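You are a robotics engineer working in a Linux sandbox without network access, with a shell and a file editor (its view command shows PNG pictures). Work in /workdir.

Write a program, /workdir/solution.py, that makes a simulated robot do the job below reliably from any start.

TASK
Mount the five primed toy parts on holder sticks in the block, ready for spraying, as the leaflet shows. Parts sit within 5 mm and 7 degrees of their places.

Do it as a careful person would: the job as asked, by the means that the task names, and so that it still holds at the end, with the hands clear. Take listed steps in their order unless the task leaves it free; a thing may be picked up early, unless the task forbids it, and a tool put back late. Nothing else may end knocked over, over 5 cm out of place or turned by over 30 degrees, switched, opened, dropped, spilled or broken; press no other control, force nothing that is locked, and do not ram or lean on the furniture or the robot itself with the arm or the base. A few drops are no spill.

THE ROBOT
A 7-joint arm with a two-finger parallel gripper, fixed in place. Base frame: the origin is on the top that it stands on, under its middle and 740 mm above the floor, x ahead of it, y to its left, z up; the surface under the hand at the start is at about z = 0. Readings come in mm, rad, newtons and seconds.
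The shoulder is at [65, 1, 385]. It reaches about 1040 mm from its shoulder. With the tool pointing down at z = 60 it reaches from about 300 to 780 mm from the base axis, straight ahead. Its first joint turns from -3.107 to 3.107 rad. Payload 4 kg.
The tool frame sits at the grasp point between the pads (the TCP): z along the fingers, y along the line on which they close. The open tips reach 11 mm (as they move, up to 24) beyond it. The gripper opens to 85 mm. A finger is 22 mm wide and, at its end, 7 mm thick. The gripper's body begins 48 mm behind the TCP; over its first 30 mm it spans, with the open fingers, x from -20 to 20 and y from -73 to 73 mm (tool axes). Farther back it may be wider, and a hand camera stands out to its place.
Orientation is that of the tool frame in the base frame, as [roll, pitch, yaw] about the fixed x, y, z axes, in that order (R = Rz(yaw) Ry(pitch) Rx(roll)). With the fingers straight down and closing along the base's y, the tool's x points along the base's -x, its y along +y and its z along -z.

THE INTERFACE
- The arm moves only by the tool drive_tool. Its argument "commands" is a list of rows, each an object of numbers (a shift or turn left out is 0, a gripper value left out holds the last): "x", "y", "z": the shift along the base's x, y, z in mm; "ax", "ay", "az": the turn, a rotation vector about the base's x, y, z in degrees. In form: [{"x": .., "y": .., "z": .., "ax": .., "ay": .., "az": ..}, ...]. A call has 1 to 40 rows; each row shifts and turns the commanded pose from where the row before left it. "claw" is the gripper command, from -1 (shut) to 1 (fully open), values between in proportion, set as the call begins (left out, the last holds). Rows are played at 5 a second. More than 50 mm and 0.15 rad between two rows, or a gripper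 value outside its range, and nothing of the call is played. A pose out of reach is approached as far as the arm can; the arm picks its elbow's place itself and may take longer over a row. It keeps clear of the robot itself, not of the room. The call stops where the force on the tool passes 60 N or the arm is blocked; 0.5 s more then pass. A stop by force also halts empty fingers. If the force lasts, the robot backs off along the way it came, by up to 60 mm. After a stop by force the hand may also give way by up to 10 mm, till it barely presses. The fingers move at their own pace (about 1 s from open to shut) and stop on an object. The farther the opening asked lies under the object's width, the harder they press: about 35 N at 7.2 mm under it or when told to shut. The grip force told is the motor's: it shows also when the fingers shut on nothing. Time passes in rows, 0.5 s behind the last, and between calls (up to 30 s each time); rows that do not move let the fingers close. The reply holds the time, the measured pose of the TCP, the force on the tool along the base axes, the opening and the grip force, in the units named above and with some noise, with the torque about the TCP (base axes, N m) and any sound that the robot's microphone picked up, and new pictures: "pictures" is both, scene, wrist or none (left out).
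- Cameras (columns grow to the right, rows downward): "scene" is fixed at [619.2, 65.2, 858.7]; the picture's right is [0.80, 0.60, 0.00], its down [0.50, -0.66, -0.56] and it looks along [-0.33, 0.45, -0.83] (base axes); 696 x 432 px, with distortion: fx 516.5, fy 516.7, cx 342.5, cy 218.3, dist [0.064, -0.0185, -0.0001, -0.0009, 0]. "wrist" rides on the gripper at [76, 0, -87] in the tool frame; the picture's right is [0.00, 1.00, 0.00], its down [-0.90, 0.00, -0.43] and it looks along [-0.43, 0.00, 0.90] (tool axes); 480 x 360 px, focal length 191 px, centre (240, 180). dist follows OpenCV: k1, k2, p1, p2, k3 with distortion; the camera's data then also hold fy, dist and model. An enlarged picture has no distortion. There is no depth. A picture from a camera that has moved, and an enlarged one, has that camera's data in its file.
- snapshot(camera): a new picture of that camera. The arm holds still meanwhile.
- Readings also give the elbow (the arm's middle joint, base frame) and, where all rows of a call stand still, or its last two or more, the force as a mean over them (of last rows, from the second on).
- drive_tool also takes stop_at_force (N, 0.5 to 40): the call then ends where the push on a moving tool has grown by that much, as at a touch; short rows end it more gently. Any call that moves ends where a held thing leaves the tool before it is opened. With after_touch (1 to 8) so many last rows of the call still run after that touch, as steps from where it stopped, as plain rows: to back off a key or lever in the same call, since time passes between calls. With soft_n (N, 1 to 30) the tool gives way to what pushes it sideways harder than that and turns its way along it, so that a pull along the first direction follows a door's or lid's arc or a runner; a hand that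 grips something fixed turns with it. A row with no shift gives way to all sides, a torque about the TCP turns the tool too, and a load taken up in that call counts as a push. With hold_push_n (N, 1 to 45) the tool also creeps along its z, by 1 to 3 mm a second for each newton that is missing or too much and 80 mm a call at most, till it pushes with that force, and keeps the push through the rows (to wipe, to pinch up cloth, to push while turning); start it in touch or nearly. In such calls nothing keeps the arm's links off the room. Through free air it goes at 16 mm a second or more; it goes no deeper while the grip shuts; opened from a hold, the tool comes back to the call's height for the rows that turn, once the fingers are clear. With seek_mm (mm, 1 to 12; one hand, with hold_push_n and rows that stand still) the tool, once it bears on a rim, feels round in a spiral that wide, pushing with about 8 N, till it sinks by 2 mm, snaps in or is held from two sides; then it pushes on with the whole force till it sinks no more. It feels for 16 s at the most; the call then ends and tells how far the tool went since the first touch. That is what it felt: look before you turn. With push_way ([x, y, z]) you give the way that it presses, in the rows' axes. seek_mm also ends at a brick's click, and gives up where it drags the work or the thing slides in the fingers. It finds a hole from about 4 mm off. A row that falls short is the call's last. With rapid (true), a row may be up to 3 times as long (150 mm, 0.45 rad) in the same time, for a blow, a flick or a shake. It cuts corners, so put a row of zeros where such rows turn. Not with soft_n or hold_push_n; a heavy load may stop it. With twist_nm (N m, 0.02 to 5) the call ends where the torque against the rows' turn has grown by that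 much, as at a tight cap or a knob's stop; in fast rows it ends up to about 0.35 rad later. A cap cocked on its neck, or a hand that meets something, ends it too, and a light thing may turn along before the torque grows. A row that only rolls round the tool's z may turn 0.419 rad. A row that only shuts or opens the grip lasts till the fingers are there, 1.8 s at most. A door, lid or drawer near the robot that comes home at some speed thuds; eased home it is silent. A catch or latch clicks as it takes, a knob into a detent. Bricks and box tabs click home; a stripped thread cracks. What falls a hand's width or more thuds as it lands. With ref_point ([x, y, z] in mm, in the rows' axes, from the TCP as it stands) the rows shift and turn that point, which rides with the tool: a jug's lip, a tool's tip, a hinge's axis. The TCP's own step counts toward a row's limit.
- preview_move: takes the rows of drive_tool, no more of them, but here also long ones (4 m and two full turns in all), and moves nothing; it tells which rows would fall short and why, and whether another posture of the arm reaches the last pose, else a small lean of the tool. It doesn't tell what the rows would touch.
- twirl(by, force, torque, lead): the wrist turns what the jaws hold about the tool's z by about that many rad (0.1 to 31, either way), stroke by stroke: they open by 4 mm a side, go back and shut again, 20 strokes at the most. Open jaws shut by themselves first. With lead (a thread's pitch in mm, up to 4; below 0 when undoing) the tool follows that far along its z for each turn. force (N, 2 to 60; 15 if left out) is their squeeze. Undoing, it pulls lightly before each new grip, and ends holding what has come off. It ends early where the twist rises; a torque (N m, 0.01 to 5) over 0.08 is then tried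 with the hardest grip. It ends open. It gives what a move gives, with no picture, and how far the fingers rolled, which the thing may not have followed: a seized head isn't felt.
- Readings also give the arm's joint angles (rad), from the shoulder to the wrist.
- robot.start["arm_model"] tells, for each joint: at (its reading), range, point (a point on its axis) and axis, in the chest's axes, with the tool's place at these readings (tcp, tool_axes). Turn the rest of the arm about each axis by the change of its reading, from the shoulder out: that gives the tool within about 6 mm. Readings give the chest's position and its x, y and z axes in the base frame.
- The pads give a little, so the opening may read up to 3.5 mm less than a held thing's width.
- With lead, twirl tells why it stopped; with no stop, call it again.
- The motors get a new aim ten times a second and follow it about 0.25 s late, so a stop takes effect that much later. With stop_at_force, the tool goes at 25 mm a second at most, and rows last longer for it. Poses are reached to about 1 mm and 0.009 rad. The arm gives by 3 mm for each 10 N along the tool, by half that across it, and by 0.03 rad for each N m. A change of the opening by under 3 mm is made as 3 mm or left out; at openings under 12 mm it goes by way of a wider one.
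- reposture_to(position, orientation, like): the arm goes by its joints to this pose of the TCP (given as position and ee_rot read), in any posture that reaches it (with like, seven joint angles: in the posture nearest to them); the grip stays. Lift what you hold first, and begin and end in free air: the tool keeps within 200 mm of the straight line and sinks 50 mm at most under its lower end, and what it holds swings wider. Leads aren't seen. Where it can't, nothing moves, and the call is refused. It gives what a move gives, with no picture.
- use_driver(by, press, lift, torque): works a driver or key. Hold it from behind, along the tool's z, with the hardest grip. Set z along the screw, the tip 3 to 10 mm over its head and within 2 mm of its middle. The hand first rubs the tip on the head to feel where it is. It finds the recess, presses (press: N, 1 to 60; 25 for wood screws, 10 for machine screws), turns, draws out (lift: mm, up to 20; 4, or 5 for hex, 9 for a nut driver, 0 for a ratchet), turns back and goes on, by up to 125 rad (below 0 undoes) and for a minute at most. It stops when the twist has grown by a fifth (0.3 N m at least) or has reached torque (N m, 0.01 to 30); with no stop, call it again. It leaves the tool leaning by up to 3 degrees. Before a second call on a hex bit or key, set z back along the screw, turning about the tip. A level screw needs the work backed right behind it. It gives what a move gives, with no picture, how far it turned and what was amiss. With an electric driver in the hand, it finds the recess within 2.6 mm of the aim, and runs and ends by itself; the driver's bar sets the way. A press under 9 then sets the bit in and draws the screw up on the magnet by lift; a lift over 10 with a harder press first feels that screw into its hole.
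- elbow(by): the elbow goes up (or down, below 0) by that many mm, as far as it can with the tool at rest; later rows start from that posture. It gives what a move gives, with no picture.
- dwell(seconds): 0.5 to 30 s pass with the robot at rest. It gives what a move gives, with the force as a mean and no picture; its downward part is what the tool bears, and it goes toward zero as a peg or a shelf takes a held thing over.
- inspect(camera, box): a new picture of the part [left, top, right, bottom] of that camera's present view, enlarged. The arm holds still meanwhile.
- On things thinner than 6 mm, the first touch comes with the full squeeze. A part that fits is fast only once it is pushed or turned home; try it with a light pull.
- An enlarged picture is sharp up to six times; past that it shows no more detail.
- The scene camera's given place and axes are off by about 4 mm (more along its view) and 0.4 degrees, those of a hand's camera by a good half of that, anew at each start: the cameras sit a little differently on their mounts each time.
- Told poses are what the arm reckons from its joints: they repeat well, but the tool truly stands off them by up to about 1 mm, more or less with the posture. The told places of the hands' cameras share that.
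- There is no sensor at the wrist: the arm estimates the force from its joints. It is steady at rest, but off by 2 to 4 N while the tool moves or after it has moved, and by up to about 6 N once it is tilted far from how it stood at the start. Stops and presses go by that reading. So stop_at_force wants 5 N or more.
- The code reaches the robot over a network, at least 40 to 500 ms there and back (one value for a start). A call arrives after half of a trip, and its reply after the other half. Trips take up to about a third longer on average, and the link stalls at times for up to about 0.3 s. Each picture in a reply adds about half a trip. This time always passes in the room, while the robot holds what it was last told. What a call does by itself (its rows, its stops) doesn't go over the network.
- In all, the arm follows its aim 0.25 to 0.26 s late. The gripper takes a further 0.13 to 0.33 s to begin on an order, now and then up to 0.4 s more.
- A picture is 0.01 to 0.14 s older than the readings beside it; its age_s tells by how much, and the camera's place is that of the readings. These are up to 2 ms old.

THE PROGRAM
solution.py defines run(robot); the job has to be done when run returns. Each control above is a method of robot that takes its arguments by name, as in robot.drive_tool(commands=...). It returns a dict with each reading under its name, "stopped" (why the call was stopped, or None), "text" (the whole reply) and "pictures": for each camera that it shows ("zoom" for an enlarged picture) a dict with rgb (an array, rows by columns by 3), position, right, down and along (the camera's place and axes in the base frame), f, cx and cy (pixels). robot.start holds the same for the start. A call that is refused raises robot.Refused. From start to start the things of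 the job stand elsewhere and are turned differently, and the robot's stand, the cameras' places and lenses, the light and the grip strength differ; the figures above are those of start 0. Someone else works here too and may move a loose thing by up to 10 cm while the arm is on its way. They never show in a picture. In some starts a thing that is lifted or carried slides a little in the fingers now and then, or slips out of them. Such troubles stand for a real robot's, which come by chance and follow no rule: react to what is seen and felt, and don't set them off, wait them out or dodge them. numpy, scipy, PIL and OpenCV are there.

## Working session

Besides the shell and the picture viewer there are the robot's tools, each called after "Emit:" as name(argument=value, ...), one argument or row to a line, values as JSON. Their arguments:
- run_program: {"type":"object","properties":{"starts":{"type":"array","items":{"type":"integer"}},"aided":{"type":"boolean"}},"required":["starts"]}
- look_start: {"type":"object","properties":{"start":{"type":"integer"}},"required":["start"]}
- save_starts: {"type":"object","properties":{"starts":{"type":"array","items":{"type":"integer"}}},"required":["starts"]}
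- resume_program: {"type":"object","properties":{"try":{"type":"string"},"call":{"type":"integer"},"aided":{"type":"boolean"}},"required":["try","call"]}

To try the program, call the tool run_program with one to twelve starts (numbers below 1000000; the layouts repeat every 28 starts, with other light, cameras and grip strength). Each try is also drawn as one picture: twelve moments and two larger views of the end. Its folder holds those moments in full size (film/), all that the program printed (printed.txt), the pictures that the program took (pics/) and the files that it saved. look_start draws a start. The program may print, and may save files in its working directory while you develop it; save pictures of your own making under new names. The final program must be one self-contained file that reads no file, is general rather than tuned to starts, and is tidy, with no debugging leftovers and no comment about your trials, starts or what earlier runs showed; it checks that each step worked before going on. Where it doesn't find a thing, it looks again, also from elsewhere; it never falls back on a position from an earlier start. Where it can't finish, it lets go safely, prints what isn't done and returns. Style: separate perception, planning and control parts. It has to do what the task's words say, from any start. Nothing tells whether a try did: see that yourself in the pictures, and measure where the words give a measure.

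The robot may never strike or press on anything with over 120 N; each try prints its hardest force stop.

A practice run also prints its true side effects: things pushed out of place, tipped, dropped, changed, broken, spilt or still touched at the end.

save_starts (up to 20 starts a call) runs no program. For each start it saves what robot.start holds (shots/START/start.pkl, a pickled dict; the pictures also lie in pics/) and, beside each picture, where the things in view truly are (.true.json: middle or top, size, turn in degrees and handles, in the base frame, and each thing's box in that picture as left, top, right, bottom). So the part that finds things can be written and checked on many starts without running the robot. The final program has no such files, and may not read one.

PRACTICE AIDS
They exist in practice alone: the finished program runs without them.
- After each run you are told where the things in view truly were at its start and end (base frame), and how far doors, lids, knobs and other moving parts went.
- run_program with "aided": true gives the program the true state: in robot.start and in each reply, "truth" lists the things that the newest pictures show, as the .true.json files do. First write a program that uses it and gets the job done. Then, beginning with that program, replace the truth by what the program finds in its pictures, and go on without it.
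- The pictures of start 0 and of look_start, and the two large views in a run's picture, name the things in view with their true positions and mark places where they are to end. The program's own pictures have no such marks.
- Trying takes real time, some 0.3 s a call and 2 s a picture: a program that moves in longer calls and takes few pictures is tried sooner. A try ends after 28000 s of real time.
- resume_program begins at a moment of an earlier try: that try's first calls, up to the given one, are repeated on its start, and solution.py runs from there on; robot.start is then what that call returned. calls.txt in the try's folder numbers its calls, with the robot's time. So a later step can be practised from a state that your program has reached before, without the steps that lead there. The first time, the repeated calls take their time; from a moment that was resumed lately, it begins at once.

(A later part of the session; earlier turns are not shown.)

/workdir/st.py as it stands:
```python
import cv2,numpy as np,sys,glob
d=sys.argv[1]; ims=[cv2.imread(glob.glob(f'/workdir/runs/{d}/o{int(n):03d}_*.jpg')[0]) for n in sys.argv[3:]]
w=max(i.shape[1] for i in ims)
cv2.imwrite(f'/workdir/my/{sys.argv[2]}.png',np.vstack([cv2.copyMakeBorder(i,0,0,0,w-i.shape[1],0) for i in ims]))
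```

```bash
cd /workdir; sed -n 75,125p runs/036_start118/log.txt | cut -c1-250; cat dev.py; ls runs/036_start118 | head -80
```

```text
  289    #108 drive_tool t200 [406.9, 70.7, 121.5] open 26.2 F [-1.8, -2.3, 4.6]  
  292   travel cost 2.6 tilt 10 [-0.09  1.27 -0.03  0.67 -0.08  1.34 -0.66]
  295     follow long @[720.5 -31.4  24.1]t89.9m0.60s2.0 moved [-0.8 -0.6 -1. ] 0.3deg per view [[0.63, 1.0], [0.57, 1.0]] o034_follow
  295     racked long @[720.5 -31.4  24.1]t89.9m0.60s2.0 -> long @[720.7 -31.4  24.6]t90.0m0.56s2.0
  300    #120 drive_tool t216 [714.0, -25.0, 39.6] open 7.6 F [-0.2, 0.8, -0.5]  
  304     find_held long @[678.1 -74.5  91.9]t90.4m0.63s1.1 moved [-0.5  0.   0.2] 0.3deg per view [[0.57, 0.6], [0.7, 0.47]] o035_find_held
  304 mount 2 
  316   travel cost 2.2 tilt 80 [ 1.16  1.27  0.01  2.08 -1.98 -1.3  -0.18]
  318     find_held long @[401.4  64.2 156.7]t0.2m0.69s1.4 moved [-0.5  0.1  0. ] 0.2deg per view [[0.6, 0.61], [0.76, 0.76]] o036_find_held
  318     joint long @[401.2  64.3 156.8]t0.3m0.70s1.3 d[-0.2  0.   0. ]0.1 | block@[467.7  30.3  51.4]t0.1m0.66s0.9 d[-0.2 -0.4 -0.2]0.0 | scene d[0.2 0.1 0.3]0.0 o037_joint
  321     find_held long @[402.1  62.4 134. ]t0.2m0.61s1.4 moved [ 0.  -0.1  0.4] 0.1deg per view [[0.59, 0.64], [0.63, 0.73]] o038_find_held
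  321     joint long @[402.   62.4 134. ]t0.2m0.63s1.4 d[-0.1 -0.1 -0. ]0.1 | block@[467.8  30.3  51.5]t0.1m0.65s0.8 d[ 0.1 -0.   0. ]0.0 | scene d[0.1 0.1 0.2]0.0 o039_joint
  328   push True foot-seat [ 0.3 -0.2  0.3] F [-2.6, 0.4, 7.5]
  330     find_held long @[402.1  61.9 101.8]t0.4m0.70s1.1 moved [ 0.2 -0.7 -0.3] 0.1deg per view [[0.64, 0.57], [0.75, 0.56]] o040_find_held
  333    #144 drive_tool t245 [393.3, 73.9, 92.8] open 26.2 F [-2.4, -1.0, 6.8]  
  335     follow long @[402.2  61.9 101.7]t0.2m0.71s1.6 moved [ 0.2 -0.9  0.3] 0.2deg per view [[0.65, 0.81], [0.78, 0.81]] o041_follow
  335   book long stick 2 True [ 0.2 -0.9  0.3] 0.2
  349 fetch short@[ 593.8 -108.9   25. ]t90.0m0.46s4.0 open 26.0 due True held [31.  0. 32.] [-0.91 -0.   -0.42]
  354    #148 drive_tool t260 [368.5, 103.0, 138.0] open 26.2 F [-1.8, -1.6, 5.8]  
  363   travel cost 1.6 tilt 25 [-0.17  1.23  0.4   0.91  2.61 -1.5  -0.21]
  365     follow short@[ 593.6 -108.5   25.2]t89.9m0.61s2.0 moved [-0.3  0.4  0.2] 0.2deg per view [[0.65, 1.0], [0.57, 1.0]] o042_follow
  365     racked short@[ 593.6 -108.5   25.2]t89.9m0.61s2.0 -> short@[ 593.5 -108.5   25.1]t90.0m0.60s2.0
  368    #163 drive_tool t288 [596.2, -111.4, 40.9] open 7.6 F [1.8, -0.3, -0.1]  
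  372     find_held short@[607.5 -94.   92.1]t89.8m0.62s0.6 moved [-0.3 -0.1 -0. ] 0.2deg per view [[0.56, 0.24], [0.66, 0.41]] o043_find_held
  372 mount 0 
  382   travel cost 4.5 tilt 65 [0.68 1.16 0.02 1.59 0.95 1.34 0.35]
  384     find_held short@[506.5  22.6 127.7]t0.3m0.59s0.3 moved [ 0.  -0.3  0.7] 0.0deg per view [[0.64, 0.25], [0.1, 0.05]] o044_find_held
  384     joint short@[506.2  22.8 127.7]t0.7m0.61s0.3 d[0.  0.1 0. ]0.4 | block@[467.9  30.4  51.6]t0.1m0.62s0.7 d[0.1 0.2 0.1]0.1 | scene d[0.5 0.4 0.1]0.0 o045_joint
  386     find_held short@[508.7  22.1 134.1]t0.4m0.47s0.6 moved [ 0.1  0.3 37.1] 0.3deg per view [[-0.06, 0.03], [0.51, 0.56]] o046_find_held
  387     joint short@[508.7  22.3 134.1]t0.4m0.43s0.6 d[ 0.   0.2 -0. ]0.0 | block@[468.4  29.8  51.6]t0.1m0.55s0.7 d[ 0.4 -0.7  0. ]0.0 | scene d[ 0.1  0.1 -0.1]0.0 o047_joint
  388 set_down 
  388 PRINT Trouble: no pose of the arm is free for the next step
  388 survey
  393   travel cost 0.5 tilt 12 [-0.13  0.15 -0.03  1.87 -0.2   0.99  1.02]
  396   board [-0.   0.1  0. ] 0.75 o048_stock.pkl
  397     follow long @[503.7 -34.  102.4]t0.1m0.62s1.7 moved [ 0.2 -0.   0.7] 0.1deg per view [[0.48, 0.83], [0.75, 0.82]] o049_follow
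  397   book long stick 0 True [ 0.2 -0.   0.7] 0.1
  397     follow long @[453.2  14.6 102. ]t1.0m0.44s1.6 moved [0.3 0.2 0.3] 1.0deg per view [[0.13, 0.79], [0.75, 0.8]] o050_follow
  397   book long stick 1 True [0.3 0.2 0.3] 1.0
  397     follow long @[402.3  62.5 102.2]t0.1m0.68s1.6 moved [ 0.1 -0.1  0.6] 0.1deg per view [[0.57, 0.84], [0.8, 0.79]] o051_follow
  397   book long stick 2 True [ 0.1 -0.1  0.6] 0.1
  398     follow short@[660.3 -39.4  24.8]t90.0m0.49s4.0 moved [-0.1  0.  -0.1] 0.1deg per view [[0.43, 1.0], [0.6, 1.0], [0.45, 1.0], [0.5, 1.0], [0.0, 0.0], [0.0, 0.0]] o052_follow
  398     follow head@[535.6 124.1  27.8]t0.3m0.66s5.4 moved [-0.   0.2  0.2] 0.3deg per view [[0.58, 0.98], [0.81, 0.66], [0.59, 1.0], [0.75, 1.0], [0.57, 1.0], [0.75, 0.76]] o053_follow
  398     follow head@[291.4 227.2  27.5]t0.4m0.67s3.9 moved [-0.1 -0.1 -0.1] 0.4deg per view [[0.0, 0.0], [0.0, 0.0], [0.55, 0.88], [0.79, 1.0], [0.55, 1.0], [0.77, 1.0]] o054_follow
  398     follow body@[368.  198.6  28.8]t0.3m0.69s4.0 moved [-0.1 -0.1 -0. ] 0.3deg per view [[0.0, 0.0], [0.0, 0.0], [0.69, 1.0], [0.69, 1.0], [0.7, 1.0], [0.66, 1.0]] o055_follow
  398     follow body@[609.6  74.3  28.9]t0.2m0.64s4.0 moved [-0.1  0.2  0.1] 0.2deg per view [[0.58, 1.0], [0.71, 1.0], [0.58, 1.0], [0.69, 1.0], [0.0, 0.0], [0.0, 0.0]] o056_follow
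  398     follow head@[428.3 332.   19.6]t1.5m0.42s3.4 moved [0.1 0.8 1.1] 1.5deg per view [[0.0, 0.0], [0.0, 0.0], [0.33, 1.0], [0.66, 0.39], [0.32, 1.0], [0.52, 1.0]] o057_follow
  399     racked short@[660.3 -39.4  24.8]t90.0m0.49s4.0 -> short@[660.4 -39.4  24.9]t90.0m0.49s4.0
  399   stock ['short@[660.4 -39.4  24.9]t90.0m0.49s4.0', 'head@[535.6 124.1  27.8]t0.3m0.66s5.4', 'head@[291.4 227.2  27.5]t0.4m0.67s3.9', 'body@[368.  198.6  28.8]t0.3m0.69s4.0', 'body@[609.6  74.3  28.9]t0.2m0.64s4.0', 'head@[428.3 332.   19.6]t1.
  400 set_down 
  400 PRINT Trouble: no pose of the arm is free for the next step
"""Development wrapper: logs what the job does and keeps every view with the fits made on it."""
import sys,time,pickle,traceback; sys.path.insert(0,'/workdir')
import sol, viz
from viz import *
TROUBLES=6; RESUME=None; LOG=None; T0=time.time()
def log(*a):
    print(f'{time.time()-T0:5.0f}',*a,file=LOG,flush=True)
def fmt(x):
    if isinstance(x,Thing): return f'{x.kind.name[:5]}@{x.middle.round(1)}t{degrees_between(axis_of(x.pose),UP):.1f}m{x.match:.2f}s{x.shown:.1f}'
    return str(x)
STATE={'n':0,'depth':0,'job':None}
def save(tag,views,things,others=()):
    ims=[]
    for v in views[:6]:
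        im=draw(v,things,balls=()); ims.append(cv2.resize(im,(int(im.shape[1]*360/im.shape[0]),360),interpolation=cv2.INTER_AREA))
    STATE['n']+=1; name=f'o{STATE["n"]:03d}_{tag}'; mont(ims,min(len(ims),3),name+'.jpg'); return name
def wrap_fn(name,views_at):
    f=getattr(sol,name)
    def g(*a,**k):
        r=f(*a,**k); vs=a[views_at]
        extra=''
        if name in('find_held','follow'): extra='moved '+str((r.middle-a[0].middle).round(1))+f' {degrees_between(axis_of(r.pose),axis_of(a[0].pose)):.1f}deg per view '+str(np.round([match_of(r,[v]) for v in vs],2).tolist())
        tag=save(name,vs,[r]); log('   ',name,fmt(r),extra,tag)
        if name in('find_block','find_leaflet'): pickle.dump(dict(views=[pack(v) for v in vs],board=a[1].pose),open(tag+'.pkl','wb'))
        if name=='find_held': pickle.dump(dict(kind=a[0].kind.name,pose=a[0].pose,tool=a[1],views=[pack(v) for v in vs]),open(tag+'.pkl','wb'))
        return r
    setattr(sol,name,g)
for n,i in (('find_board',0),('find_block',0),('find_leaflet',0),('identify_part',1),('follow',1),('find_held',2)): wrap_fn(n,i)
_is=sol.identify_stick
def is_(cork,views,world,others):
    r=_is(cork,views,world,others); log('    stick',cork.round(0),fmt(r[0][0]),fmt(r[1][0]),f'bonus {r[0][1]:.2f}'); return r
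sol.identify_stick=is_
_rf=Job.refind_slabs
def rf_(self,views):
    b0=self.world.board; _rf(self,views); STATE['n']+=1; STATE['views']=views
    log('  board',(self.world.board.middle-b0.middle).round(1),f'{self.world.board.match:.2f}',f'o{STATE["n"]:03d}_stock.pkl')
    pickle.dump(dict(views=[pack(v) for v in views],world=pack_world(self.world)),open(f'o{STATE["n"]:03d}_stock.pkl','wb'))
Job.refind_slabs=rf_
_fit=sol.fit
def fit_(plays,views,reaches,others=()):
    before={b:b.pose.copy() for b in plays}; _fit(plays,views,reaches,others)
    if len(plays)>1:
        th=[b for b in plays if isinstance(b,Thing)]
        log('    joint',' | '.join((fmt(b) if b in th else b.name)+' d'+str((place_of(b.pose)-place_of(before[b])).round(1))+f'{np.degrees(np.linalg.norm(pose_error(b.pose,before[b])[1])):.1f}' for b in plays),save('joint',views,th))
sol.fit=fit_
_gone=sol.has_gone
def gone_(thing,views,others):
    r=_gone(thing,views,others); looks=[match_of(thing,[v],others,slack=1.5) for v in views]
    if r or (max(l[1] for l in looks)>.75 and max(l[0] for l in looks)<.35): log('    gone?',r,fmt(thing),np.round(looks,2).tolist(),save('gone',views,[thing]))
    return r
sol.has_gone=gone_
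def wrap_m(cls,name,after=None):
    f=getattr(cls,name)
    def g(self,*a,**k):
        if not after: log(name,*[fmt(x) if isinstance(x,Thing) else getattr(x,'name',x if isinstance(x,(int,float)) else '') for x in a])
        r=f(self,*a,**k)
        if after: after(self,r,*a,**k)
        return r
    setattr(cls,name,g)
for n in ('survey','get_bearings','mount','set_down','wind_up','examine_held'): wrap_m(Job,n)
wrap_m(Job,'measure_held',lambda s,r,v:s.in_doubt and log('  DOUBT'))
FORCE_EXAMINE=False; SEEN_KINDS=set()
def force(s,r,g):
    kind=g.thing.kind
    if FORCE_EXAMINE and s.held and kind not in SEEN_KINDS: SEEN_KINDS.add(kind); s.in_doubt=True
wrap_m(Job,'fetch',force)
wrap_m(Job,'take_stock',lambda s,r,again:log('  stock',[fmt(t) for t in s.world.loose],[(k[0].name[:5],k[1]) for k in s.world.mounted],save('found',STATE['views'],s.world.things)))
_fetch=Job.fetch
def fetch_(s,g):
    log('fetch',fmt(g.thing),'open',g.opening,'due',s.is_due,'held',place_of(g.held.pose).round(0),axis_of(g.held.pose).round(2)); return _fetch(s,g)
Job.fetch=fetch_
wrap_m(Job,'nudge',lambda s,r,p:log('NUDGE',place_of(p.stance.pose).round(0),axis_of(p.stance.pose).round(2),p.shift.round(0)))
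wrap_m(Arm,'settle',lambda s,r,t:r or log('  UNSETTLED',pose_error(s.pose,t),s.force,s.angles))
wrap_m(Job,'travel',lambda s,r,st:log(f'  travel cost {st.cost:.1f} tilt {degrees_between(axis_of(st.pose),-UP):.0f}',s.arm.angles))
wrap_m(Job,'push_home',lambda s,r,mouth,seat:log('  push',r,'foot-seat',(place_of(s.carried_thing().pose)-seat).round(1),'F',STATE['last'].get('force')))
wrap_m(Job,'book',lambda s,r,t,hole:log('  book',t.kind.name,hole,(t.kind,hole) in s.world.mounted,(t.middle-s.world.seat(t.kind,hole)-UP*t.kind.waist).round(1),f'{degrees_between(axis_of(t.pose),UP):.1f}'))
DROPS={}; TRIP=[0]
def inject(name,where):
    f=getattr(Job,name)
    def g(self,*a,**k):
        d=DROPS.get(TRIP[0])
        if where=='pick': TRIP[0]+=1; r=f(self,*a,**k); d=DROPS.get(TRIP[0])
        if d and d[0]==where and self.held:
            del DROPS[TRIP[0]]; log('INJECT DROP',d); STATE['dropped']=self.held.kind
            to=np.array(d[1],float)@(self.world.block.pose[:3,:3].T if where=='seat' else np.eye(3))
            self.arm.glide(shifted(self.arm.pose,to))
            if len(d)>2: self.arm.glide(turned_about(self.arm.pose,place_of(self.arm.pose),self.arm.pose[:3,1]*d[2]))
            self.arm.open_to(open_width(self.held.kind)); self.arm.open_to(0); self.check_grip()
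        return r if where=='pick' else f(self,*a,**k)
    setattr(Job,name,g)
inject('fetch','pick'); inject('sight_seat','seat')
FORCE_PUSH=False
_cg=Planner.choose_grasp
def cg_(s,w,things,near,may_mount=True,tight=False):
    if FORCE_PUSH and STATE.get('dropped') and len(things)<=1 and things and things[0].kind is STATE['dropped']: return None
    if FORCE_PUSH and STATE.get('dropped') and not may_mount: return None
    return _cg(s,w,things,near,may_mount,tight)
Planner.choose_grasp=cg_
wrap_m(Job,'nudge',lambda s,r,p:STATE.pop('dropped',None))
_sab=sol.sticks_at_block
def sab_(kind,views,world,others):
    r=_sab(kind,views,world,others); log('    at_block',[fmt(t) for t in r[:3]],save('at_block',views,r[:3])); return r
sol.sticks_at_block=sab_
class Spy:
    def __init__(s,r): s.r=r; s.start=r.start; s.Refused=r.Refused; s.n=0
    def __getattr__(s,name):
        f=getattr(s.r,name)
        def g(**k):
            s.n+=1
            try: r=f(**k)
            except s.r.Refused as e: log(f'   #{s.n} REFUSED',name,str(e)[:200]); raise
            if 'position' in r:
                STATE['last']=r
                keys=('time_s','position','ee_rot','force','ft_torque','opening','grasp_force','joint angles','elbow','chest','joints allow')
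                extra=[l for l in r['text'].split('\n') if l and not l.startswith(keys)] if name!='snapshot' else []
                extra=[l for l in extra if not l.startswith(('mean force','stopped in','stops so far'))]
                if r['stopped'] or 'claw' in k or extra or max(map(abs,r['force']))>9: log(f'   #{s.n} {name} t{r["time_s"]:.0f}',r['position'],'open',r['opening'],'F',r['force'],(r['stopped'] or '')[:70],' '.join(l for l in extra if not l.startswith(('mean force','stopped in')))[:200])
            return r
        return g
def run(robot):
    global LOG,T0
    LOG=open('log.txt','w'); T0=time.time(); said=[]
    def say(*a): log('PRINT',*a); said.append(' '.join(map(str,a)))
    sol.print=say; Job.MOST_TROUBLES=TROUBLES
    try:
        spy=Spy(robot)
        if RESUME:
            now=spy.start; spy.start=pickle.load(open(f'/workdir/shots/{RESUME[0]}/start.pkl','rb')); j=Job(spy); j.arm.read(now)
            d=pickle.load(open('/workdir/runs/'+RESUME[1],'rb')); j.world=unpack_world(d['world']); j.calibrated=True
            j.eyes.wrist.pose,j.eyes.scene.pose=d['views'][0]['cam'][1],d['views'][1]['cam'][1]
            for k in j.world.mounted: j.mountings[k]=1
            j.run()
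        else: sol.run(spy)
    except Exception: log(traceback.format_exc()); print(traceback.format_exc()[-600:])
    print('; '.join(s for s in said if not s.startswith('Mounted')),f'[{time.time()-T0:.0f}s]')
_rk=sol.racked
def rk_(thing,views,world,others):
    r=_rk(thing,views,world,others)
    if thing.kind in STICKS: log('    racked',fmt(thing),'->',fmt(r) if r is not thing else 'same')
    return r
sol.racked=rk_
calls.txt
film
film.png
log.txt
o001_find_board.jpg
o002_find_leaflet.jpg
o002_find_leaflet.pkl
o003_find_block.jpg
o003_find_block.pkl
o004_joint.jpg
o005_joint.jpg
o006_joint.jpg
o007_joint.jpg
o008_stock.pkl
o009_identify_part.jpg
o010_identify_part.jpg
o011_identify_part.jpg
o012_identify_part.jpg
o013_identify_part.jpg
o014_identify_part.jpg
o015_identify_part.jpg
o016_identify_part.jpg
o017_found.jpg
o018_follow.jpg
o019_find_held.jpg
o019_find_held.pkl
o020_find_held.jpg
o020_find_held.pkl
o021_joint.jpg
o022_find_held.jpg
o022_find_held.pkl
o023_joint.jpg
o024_find_held.jpg
o024_find_held.pkl
o025_follow.jpg
o026_follow.jpg
o027_find_held.jpg
o027_find_held.pkl
o028_find_held.jpg
o028_find_held.pkl
o029_joint.jpg
o030_find_held.jpg
o030_find_held.pkl
o031_joint.jpg
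o032_find_held.jpg
o032_find_held.pkl
o033_follow.jpg
o034_follow.jpg
o035_find_held.jpg
o035_find_held.pkl
o036_find_held.jpg
o036_find_held.pkl
o037_joint.jpg
o038_find_held.jpg
o038_find_held.pkl
o039_joint.jpg
o040_find_held.jpg
o040_find_held.pkl
o041_follow.jpg
o042_follow.jpg
o043_find_held.jpg
o043_find_held.pkl
o044_find_held.jpg
o044_find_held.pkl
o045_joint.jpg
o046_find_held.jpg
o046_find_held.pkl
o047_joint.jpg
o048_stock.pkl
o049_follow.jpg
o050_follow.jpg
o051_follow.jpg
o052_follow.jpg
o053_follow.jpg
o054_follow.jpg
o055_follow.jpg
o056_follow.jpg
o057_follow.jpg
o058_found.jpg
o059_stock.pkl
```

```bash
cd /workdir; sed -n 258,298p src/3_planning.py; cat src/4_control.py
```

```text
        hovers = np.concatenate([shifted(poses, UP * self.HOVER), shifted(poses, -axis_of(poses) * self.HOVER)])
        found = self.stances(Space(world, [thing]), np.concatenate([poses, poses]), hovers, opening, near,
                             np.r_[costs, costs + 1], kind.width, keep=150)
        return [Grasp(stance, thing, opening) for stance in found]

    @staticmethod
    def adjusted(world, grasp, thing):
        """A grasp's tool pose for its thing found a little off, with the finger tips still clear of the floor."""
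        planned = grasp.thing
        change = pose_of(thing.middle, aligning(axis_of(planned.pose), axis_of(thing.pose))) @ pose_of(-planned.middle)
        pose = change @ grasp.stance.pose
        return shifted(pose, UP * max(1 - Space(world).hand_room(pose, grasp.opening, thing.kind.width)[0], 0))

    @staticmethod
    def grip_heights(kind, tight):
        if kind in PARTS:
            return [kind.waist]
        return np.arange(3, kind.length - 28, 5) if tight else kind.waist + np.array([-24, -12, -6, -3, 0, 3, 7])

    @staticmethod
    def grip_depth(world, kind, at, opening):
        """How far beyond the TCP the gripped spot lies when the fingers reach as deep as the floor lets them."""
        fingers, _ = hand_boxes(opening, kind.width)
        corners = carried(at, np.vstack([b.rim_points(100) for b in fingers]))
        too_low = world.floor_at(corners) + (2.0 if kind in STICKS else 3.5) - corners[..., 2]
        return np.maximum(too_low.max(-1) / -axis_of(at)[:, 2], 8.0)

    @staticmethod
    def shallow_cost(kind, depth, rotation, axis):
        """The cost of holding a thing near the rim of the pads."""
        inside = finger_reach(kind.width) - depth
        if kind in PARTS:
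            return np.where(inside > 3, np.maximum(10 - inside, 0) / 5, np.inf)
        across = abs(rotation[..., 2] @ axis)
        corner = inside * np.sqrt(1 - across ** 2) + 11 * across
        return np.where(corner > 4.5, np.maximum(11 - corner, 0) / 2.5, np.inf)

    def push_lines(self, space, thing):
        """Ways to push a lying thing: cost, start and shift. The cost is low if that would give it room all round."""
        kind, axis, balls = thing.kind, axis_of(thing.pose), thing.balls()
        middle, along = kind.length / 2, unit(axis * [1, 1, 0])
# ======================================================================================================================
# Control
# ======================================================================================================================

class Trouble(Exception):
    """A step didn't work out."""


class Arm:
    """Moves the arm and the fingers, and keeps their latest readings."""

    def __init__(self, robot):
        self.robot = robot
        self.kinematics = Kinematics(robot.start)
        self.read(robot.start)

    def read(self, reply):
        self.pose = pose_of(reply["position"], Rotation.from_euler("xyz", reply["ee_rot"]).as_matrix())
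        self.angles = np.array(reply["joint angles"])
        self.opening, self.stopped, self.force = reply["opening"], reply["stopped"], np.linalg.norm(reply["force"])

    def glide(self, target, pace=20.0, **options):
        """Goes straight to a pose nearby, by `pace` mm a row. Returns whether nothing stopped it."""
        shift, rotation = pose_error(self.pose, target)
        count = int(min(max(np.linalg.norm(shift) / pace, np.linalg.norm(rotation) / 0.08) + 1, 38))
        row = dict(zip(("x", "y", "z", "ax", "ay", "az"), map(float, np.r_[shift, np.degrees(rotation)] / count)))
        self.read(self.robot.drive_tool(commands=[row] * count + [{"x": 0.0}], **options))
        return not self.stopped

    def settle(self, target):
        """Goes to a pose nearby and corrects what is left, but not against a touch. Returns whether it got there."""
        for _ in range(3):
            if self.force > 10 or not self.glide(target):
                return False
            shift, rotation = map(np.linalg.norm, pose_error(self.pose, target))
            if shift < 0.4 and rotation < 0.006:
                break
        return shift < 2.5 and rotation < 0.025

    def swing(self, angles, splits=2):
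        """Moves the joints straight to the angles: in halves if that is refused, and by rows where a short piece is.
        Returns whether it got there."""
        pose = self.kinematics.forward(angles)[0]
        try:
            self.read(self.robot.reposture_to(position=place_of(pose).tolist(), like=angles.tolist(),
                                              orientation=Rotation.from_matrix(pose[:3, :3]).as_euler("xyz").tolist()))
        except self.robot.Refused:
            if not splits:
                return self.glide(pose) and abs(self.angles - angles).max() < 0.6
            return self.swing((self.angles + angles) / 2, splits - 1) and self.swing(angles, splits - 1)
        return not self.stopped

    def open_to(self, width):
        self.read(self.robot.drive_tool(commands=[{"x": 0.0}], claw=float(np.clip(width / 42.5 - 1, -1, 1))))

    def solids(self):
        """The hand and the arm as boxes."""
        fingers, rest = hand_boxes(self.opening)
        boxes = [b.grown(1.5).moved(self.pose) for b in fingers + rest + [HAND_CAMERA_BOX]]
        joints = [self.kinematics.shoulder, *self.kinematics.links(self.angles)[1:]]
        for a, b in zip(joints, joints[1:]):
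            frame = pose_of(a, aligning(UP, unit(b - a)))
            boxes.append(box((-55, 55), (-55, 55), (-45, np.linalg.norm(b - a) + 45), frame))
        return boxes + [ARM_BASE]


class Eyes:
    """Takes pictures with the two cameras."""

    def __init__(self, robot, arm):
        self.robot, self.arm = robot, arm
        self.scene, self.wrist = Camera("scene"), Camera("wrist")
        self.wrist_mount = inverse(arm.pose) @ self.lens(self.wrist, as_at_start=True).told

    def lens(self, camera, as_at_start=False):
        lens = Lens(self.robot.start["pictures"][camera.name], camera, self.arm.solids())
        if camera is self.wrist and not as_at_start:
            lens.told = self.arm.pose @ self.wrist_mount
        return lens

    def look(self, camera, points=None, margin=15.0):
        """A new picture, enlarged to show the points and some mm round them."""
        lens = self.lens(camera)
        if points is not None:
            pixels, rim = lens.project(points), margin / lens.pixel_size(points)[:, None]
            low, high = np.clip([(pixels - rim).min(0), (pixels + rim).max(0)], 0, lens.size)
            size = lens.size * max(((high - low) / lens.size).max(), 1 / 6)
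            if size[0] < 0.93 * lens.size[0]:
                corner = np.clip((low + high - size) / 2, 0, lens.size - size)
                window = np.round([*corner, *corner + size]).astype(int).tolist()
                return View(self.robot.inspect(camera=camera.name, box=window)["pictures"]["zoom"], camera, lens.blinds)
        return View(self.robot.snapshot(camera=camera.name)["pictures"][camera.name], camera, lens.blinds)
```

```bash
cd /workdir; python3 st.py 036_start118 a118 44 46 47 48; sed -n 125,145p runs/036_start118/log.txt | cut -c1-200; sed -n 300,333p runs/036_start118/log.txt | cut -c1-200; cat runs/036_start118/calls.txt | sed -n 160,185p | cut -c1-200
```

```text
  400 PRINT Trouble: no pose of the arm is free for the next step
  400 survey
  402   travel cost 0.0 tilt 12 [-0.13  0.15 -0.03  1.87 -0.2   0.99  1.01]
  405   board [-0.1 -0.   0. ] 0.73 o059_stock.pkl
  406     follow long @[503.7 -34.  102.3]t0.2m0.64s1.6 moved [ 0.2 -0.   0.6] 0.2deg per view [[0.51, 0.79], [0.78, 0.8]] o060_follow
  406   book long stick 0 True [ 0.2 -0.   0.6] 0.2
  406     follow long @[453.2  14.4 102. ]t0.6m0.45s1.6 moved [0.4 0.1 0.4] 0.6deg per view [[0.11, 0.77], [0.77, 0.81]] o061_follow
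  406   book long stick 1 True [0.4 0.1 0.4] 0.6
  406     follow long @[402.3  62.5 102.2]t0.1m0.67s1.6 moved [0.2 0.  0.6] 0.1deg per view [[0.56, 0.78], [0.78, 0.81]] o062_follow
  406   book long stick 2 True [0.2 0.  0.6] 0.1
  406     follow short@[660.4 -39.5  24.7]t90.0m0.50s4.0 moved [-0.  -0.1 -0.2] 0.0deg per view [[0.43, 1.0], [0.59, 1.0], [0.45, 1.0], [0.52, 1.0], [0.0, 0.0], [0.0, 0.0]] o063_follow
  407     follow head@[535.5 124.1  27.7]t0.4m0.69s5.5 moved [-0. -0. -0.] 0.2deg per view [[0.63, 1.0], [0.8, 0.71], [0.63, 1.0], [0.75, 1.0], [0.62, 1.0], [0.72, 0.75]] o064_follow
  407     follow head@[291.5 227.3  27.6]t0.4m0.67s3.9 moved [0.1 0.  0.1] 0.1deg per view [[0.0, 0.0], [0.0, 0.0], [0.55, 0.86], [0.77, 1.0], [0.57, 1.0], [0.77, 1.0]] o065_follow
  407     follow body@[368.  198.6  28.8]t0.2m0.68s4.0 moved [ 0.  0. -0.] 0.2deg per view [[0.0, 0.0], [0.0, 0.0], [0.65, 1.0], [0.72, 1.0], [0.65, 1.0], [0.7, 1.0]] o066_follow
  407     follow body@[609.7  74.2  28.9]t0.0m0.64s4.0 moved [ 0.  -0.1 -0. ] 0.2deg per view [[0.56, 1.0], [0.72, 1.0], [0.56, 1.0], [0.7, 1.0], [0.0, 0.0], [0.0, 0.0]] o067_follow
  407     follow head@[428.1 331.7  19.2]t1.0m0.38s3.4 moved [-0.1 -0.3 -0.4] 0.5deg per view [[0.0, 0.0], [0.0, 0.0], [0.33, 1.0], [0.5, 0.43], [0.31, 1.0], [0.47, 1.0]] o068_follow
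  408     racked short@[660.4 -39.5  24.7]t90.0m0.50s4.0 -> short@[660.4 -39.3  24.9]t90.0m0.50s4.0
  408   stock ['short@[660.4 -39.3  24.9]t90.0m0.50s4.0', 'head@[535.5 124.1  27.7]t0.4m0.69s5.5', 'head@[291.5 227.3  27.6]t0.4m0.67s3.9', 'body@[368.  198.6  28.8]t0.2m0.68s4.0', 'body@[609.7  74.2 
  408 set_down 
  408 PRINT Trouble: no pose of the arm is free for the next step
  408 survey
  486     follow long @[503.7 -33.9 102.3]t0.1m0.63s1.6 moved [0.2 0.  0.7] 0.1deg per view [[0.5, 0.83], [0.77, 0.82]] o159_follow
  486   book long stick 0 True [0.2 0.  0.7] 0.1
  486     follow long @[453.3  15.  102.3]t0.8m0.46s1.6 moved [0.4 0.6 0.6] 0.8deg per view [[0.18, 0.79], [0.75, 0.8]] o160_follow
  486   book long stick 1 True [0.4 0.6 0.6] 0.8
  486     follow long @[402.3  62.5 102.2]t0.2m0.65s1.6 moved [ 0.1 -0.2  0.6] 0.2deg per view [[0.53, 0.79], [0.76, 0.83]] o161_follow
  486   book long stick 2 True [ 0.1 -0.2  0.6] 0.2
  486     follow short@[660.4 -39.4  24.8]t90.1m0.49s4.0 moved [-0.  -0.  -0.1] 0.1deg per view [[0.43, 1.0], [0.59, 1.0], [0.41, 1.0], [0.53, 1.0], [0.0, 0.0], [0.0, 0.0]] o162_follow
  486     follow head@[535.5 123.9  27.6]t0.4m0.65s5.3 moved [-0. -0. -0.] 0.1deg per view [[0.56, 0.91], [0.78, 0.7], [0.57, 1.0], [0.77, 1.0], [0.57, 1.0], [0.72, 0.73]] o163_follow
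  487     follow head@[291.4 227.   27.4]t0.2m0.67s3.9 moved [0. 0. 0.] 0.2deg per view [[0.0, 0.0], [0.0, 0.0], [0.52, 0.92], [0.81, 1.0], [0.54, 1.0], [0.8, 1.0]] o164_follow
  487     follow body@[368.  198.6  28.8]t0.1m0.69s4.0 moved [-0. -0.  0.] 0.1deg per view [[0.0, 0.0], [0.0, 0.0], [0.67, 1.0], [0.71, 1.0], [0.69, 1.0], [0.68, 1.0]] o165_follow
  487     follow body@[609.7  74.2  28.9]t0.1m0.64s4.0 moved [-0.  0.  0.] 0.1deg per view [[0.56, 1.0], [0.74, 1.0], [0.56, 1.0], [0.72, 1.0], [0.0, 0.0], [0.0, 0.0]] o166_follow
  487     follow head@[428.3 331.8  19.4]t1.7m0.42s3.4 moved [-0.  0.  0.] 0.3deg per view [[0.0, 0.0], [0.0, 0.0], [0.31, 1.0], [0.69, 0.43], [0.29, 1.0], [0.55, 1.0]] o167_follow
  487     racked short@[660.4 -39.4  24.8]t90.1m0.49s4.0 -> short@[660.4 -39.4  24.9]t90.0m0.48s4.0
  487   stock ['short@[660.4 -39.4  24.9]t90.0m0.48s4.0', 'head@[535.5 123.9  27.6]t0.4m0.65s5.3', 'head@[291.4 227.   27.4]t0.2m0.67s3.9', 'body@[368.  198.6  28.8]t0.1m0.69s4.0', 'body@[609.7  74.2 
  488 set_down 
  488 PRINT Trouble: no pose of the arm is free for the next step
  488 wind_up
  489 set_down 
  489 PRINT Trouble: no pose of the arm is free for the next step
  489 set_down 
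  489 PRINT Trouble: no pose of the arm is free for the next step
  491 set_down 
  491 PRINT Trouble: no pose of the arm is free for the next step
  492 set_down 
  492 PRINT Trouble: no pose of the arm is free for the next step
  493 set_down 
  493 PRINT Trouble: no pose of the arm is free for the next step
  493 set_down 
  493 PRINT Trouble: no pose of the arm is free for the next step
  494 set_down 
  494 PRINT Trouble: no pose of the arm is free for the next step
  494 set_down 
  494 PRINT Trouble: no pose of the arm is free for the next step
  494 PRINT Not mounted: 2 x short stick, 2 x body, 3 x head
160 284.9 s drive_tool
161 285.9 s drive_tool
162 286.9 s drive_tool
163 288.4 s drive_tool
164 289.8 s drive_tool
165 291.3 s drive_tool
166 291.4 s inspect
167 291.7 s inspect
168 296.1 s reposture_to
169 298.3 s reposture_to
170 300.6 s reposture_to
171 304.1 s reposture_to
172 304.3 s snapshot
173 304.5 s inspect
174 304.8 s inspect
175 305.0 s inspect
176 306.6 s drive_tool
177 306.7 s inspect
178 306.9 s inspect
179 308.3 s drive_tool
180 310.6 s reposture_to
181 314.7 s reposture_to
182 314.9 s inspect
183 315.1 s inspect
184 315.3 s inspect
185 315.5 s inspectTraceback (most recent call last):
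  File "/workdir/st.py", line 2, in <module>
    d=sys.argv[1]; ims=[cv2.imread(glob.glob(f'/workdir/runs/{d}/o{int(n):03d}_*.jpg')[0]) for n in sys.argv[3:]]
                                   ~~~~~~~~~~~~~~~~~~~~~~~~~~~~~~~~~~~~~~~~~~~~~~~~~~~^^^
IndexError: list index out of range
```

View /workdir/my/a118.png

```text
The path /workdir/my/a118.png does not exist. Please provide a valid path.
```

View /workdir/runs/036_start118/film.png

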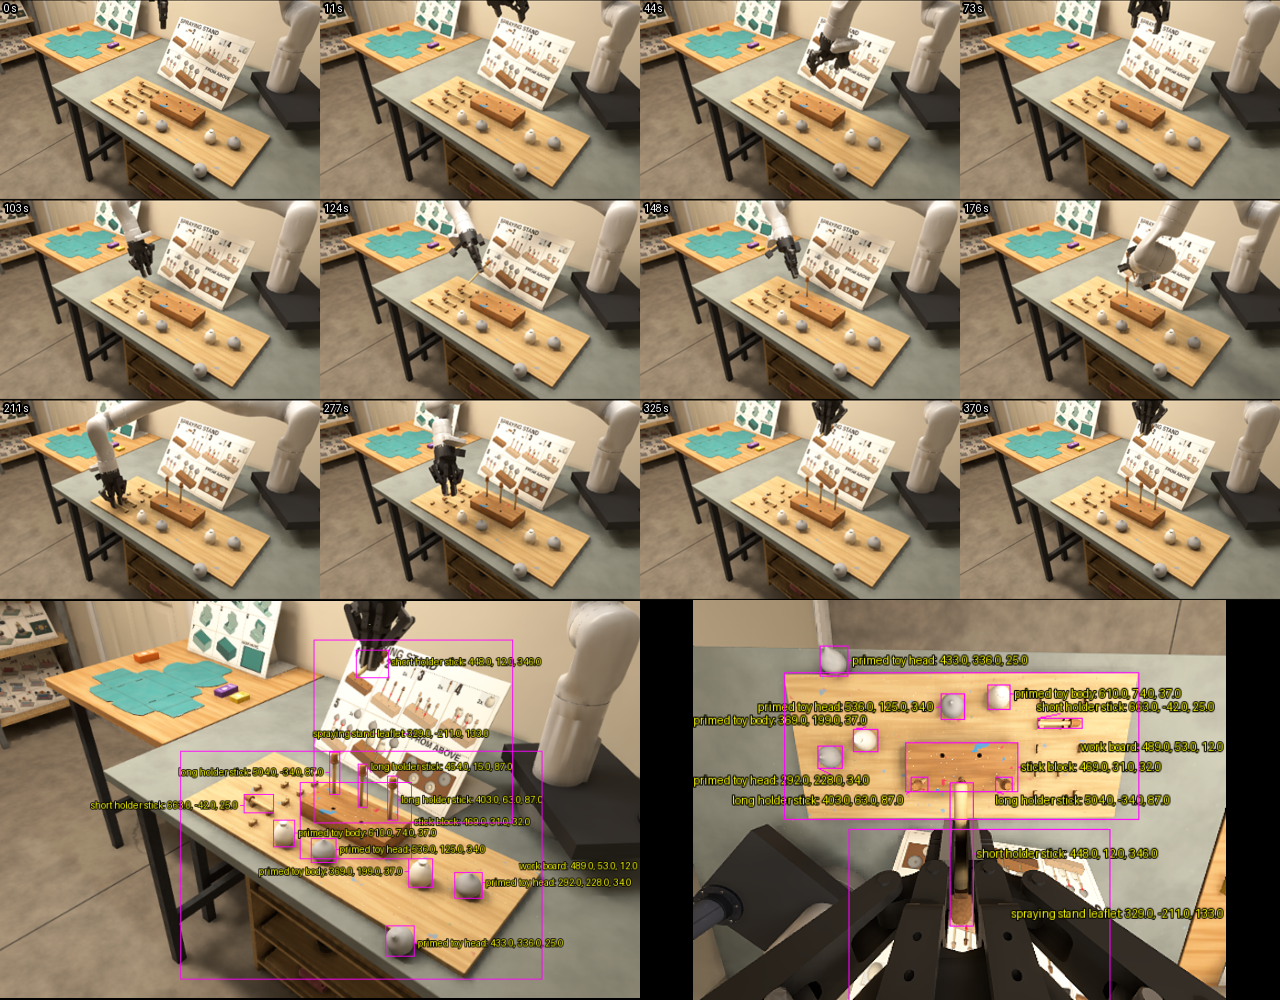

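```bash
cd /workdir; python3 st.py 036_start118 a118 43 44 46 47; cat src/2_perception.py | grep -n "def " 
```

```text
14:    def __init__(self, picture, camera, blinds=()):
23:    def pose(self):
27:    def eye(self):
30:    def project(self, points):
36:    def pixel_size(self, points):
39:    def frames(self, pixels, margin=2):
43:    def add_blinds(self, boxes):
46:    def free_range(self, rays):
49:    def sees(self, points, balls=()):
72:    def __init__(self, picture, camera, blinds=()):
79:    def sample(image, pixels):
85:    def colour_at(self, points):
88:    def edge_map(self, blur):
100:    def agreement(self, points, tangents, slack):
107:    def across(self, points, tangents):
110:    def edge_offsets(self, points, tangents, reach):
128:def lathe_surface(kind):
145:def lathe_outline(kind, eye):
165:def slab_outline(kind, eye):
182:def outline(kind, pose, lens):
189:def seen_outline(thing, lens, others=()):
196:def match_of(thing, views, others=(), slack=0.6):
208:def sweep(kind, poses, shifts, views, slack, keep=1):
224:def grid(reach, pitch, heights=(0,)):
238:    def basis(self):
249:def fit(plays, views, reaches, others=()):
290:def best_fit(guesses, views, reaches, play=ON_THE_LEVEL, others=()):
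296:def all_round(pitch, span=360):
300:def spaced(things, gap):
309:def free_play(thing, shift, degrees):
314:def mark_match(kind, poses, views):
325:def evidence_for(thing, views, others=()):
331:def evidence_for_tilt(part, views, others):
341:def turned_about(pose, pivot, vectors):
345:def best_of_each_tilt(guesses):
349:def retilted(part, views, others=()):
362:def find_board(views):
371:def refound_board(board, views):
377:def tints(spots, views, board):
387:def find_block(views, board, former=None):
402:def apparent_shift(block, view):
409:def shift_camera(view, apparent):
414:def calibrate_hand_camera(block, views):
427:def calibrate_scene_camera(world, wide, close):
435:def find_leaflet(views, board):
437:    def merits(things):
451:def round_spots(views, world, known):
466:def whiteness(middle, views, board):
476:def socket_darkness(part, views):
486:def identify_part(middle, views, world, kinds=PARTS, white=0.0, others=()):
506:def cork_spots(views, world, known):
526:def on_axis(thing, heights):
530:def rod_contrast(stick, heights, views):
540:def is_stick_coloured(stick, views, board):
547:def likeliest(sticks, world, others):
549:    def merit(stick):
557:def fitted(sticks, views, others):
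563:def resloped(stick, views, world, others):
579:def identify_stick(cork, views, world, others):
581:    def lying(kind, rotations):
599:def longness(long, short, views):
607:def sticks_at_block(kind, views, world, others):
627:def find_rack(board, sticks):
634:def racked(thing, views, world, others):
648:def follow(thing, views, others=()):
655:def held_play(tool, scale=1.0):
660:def slid_guesses(thing, tool, views, angles, across):
672:def find_held(thing, tool, views):
693:def clear_matches(thing, views):
700:def is_refuted(thing, views):
704:def is_borne_out(thing, views, least):
708:def has_gone(thing, views, others):
```

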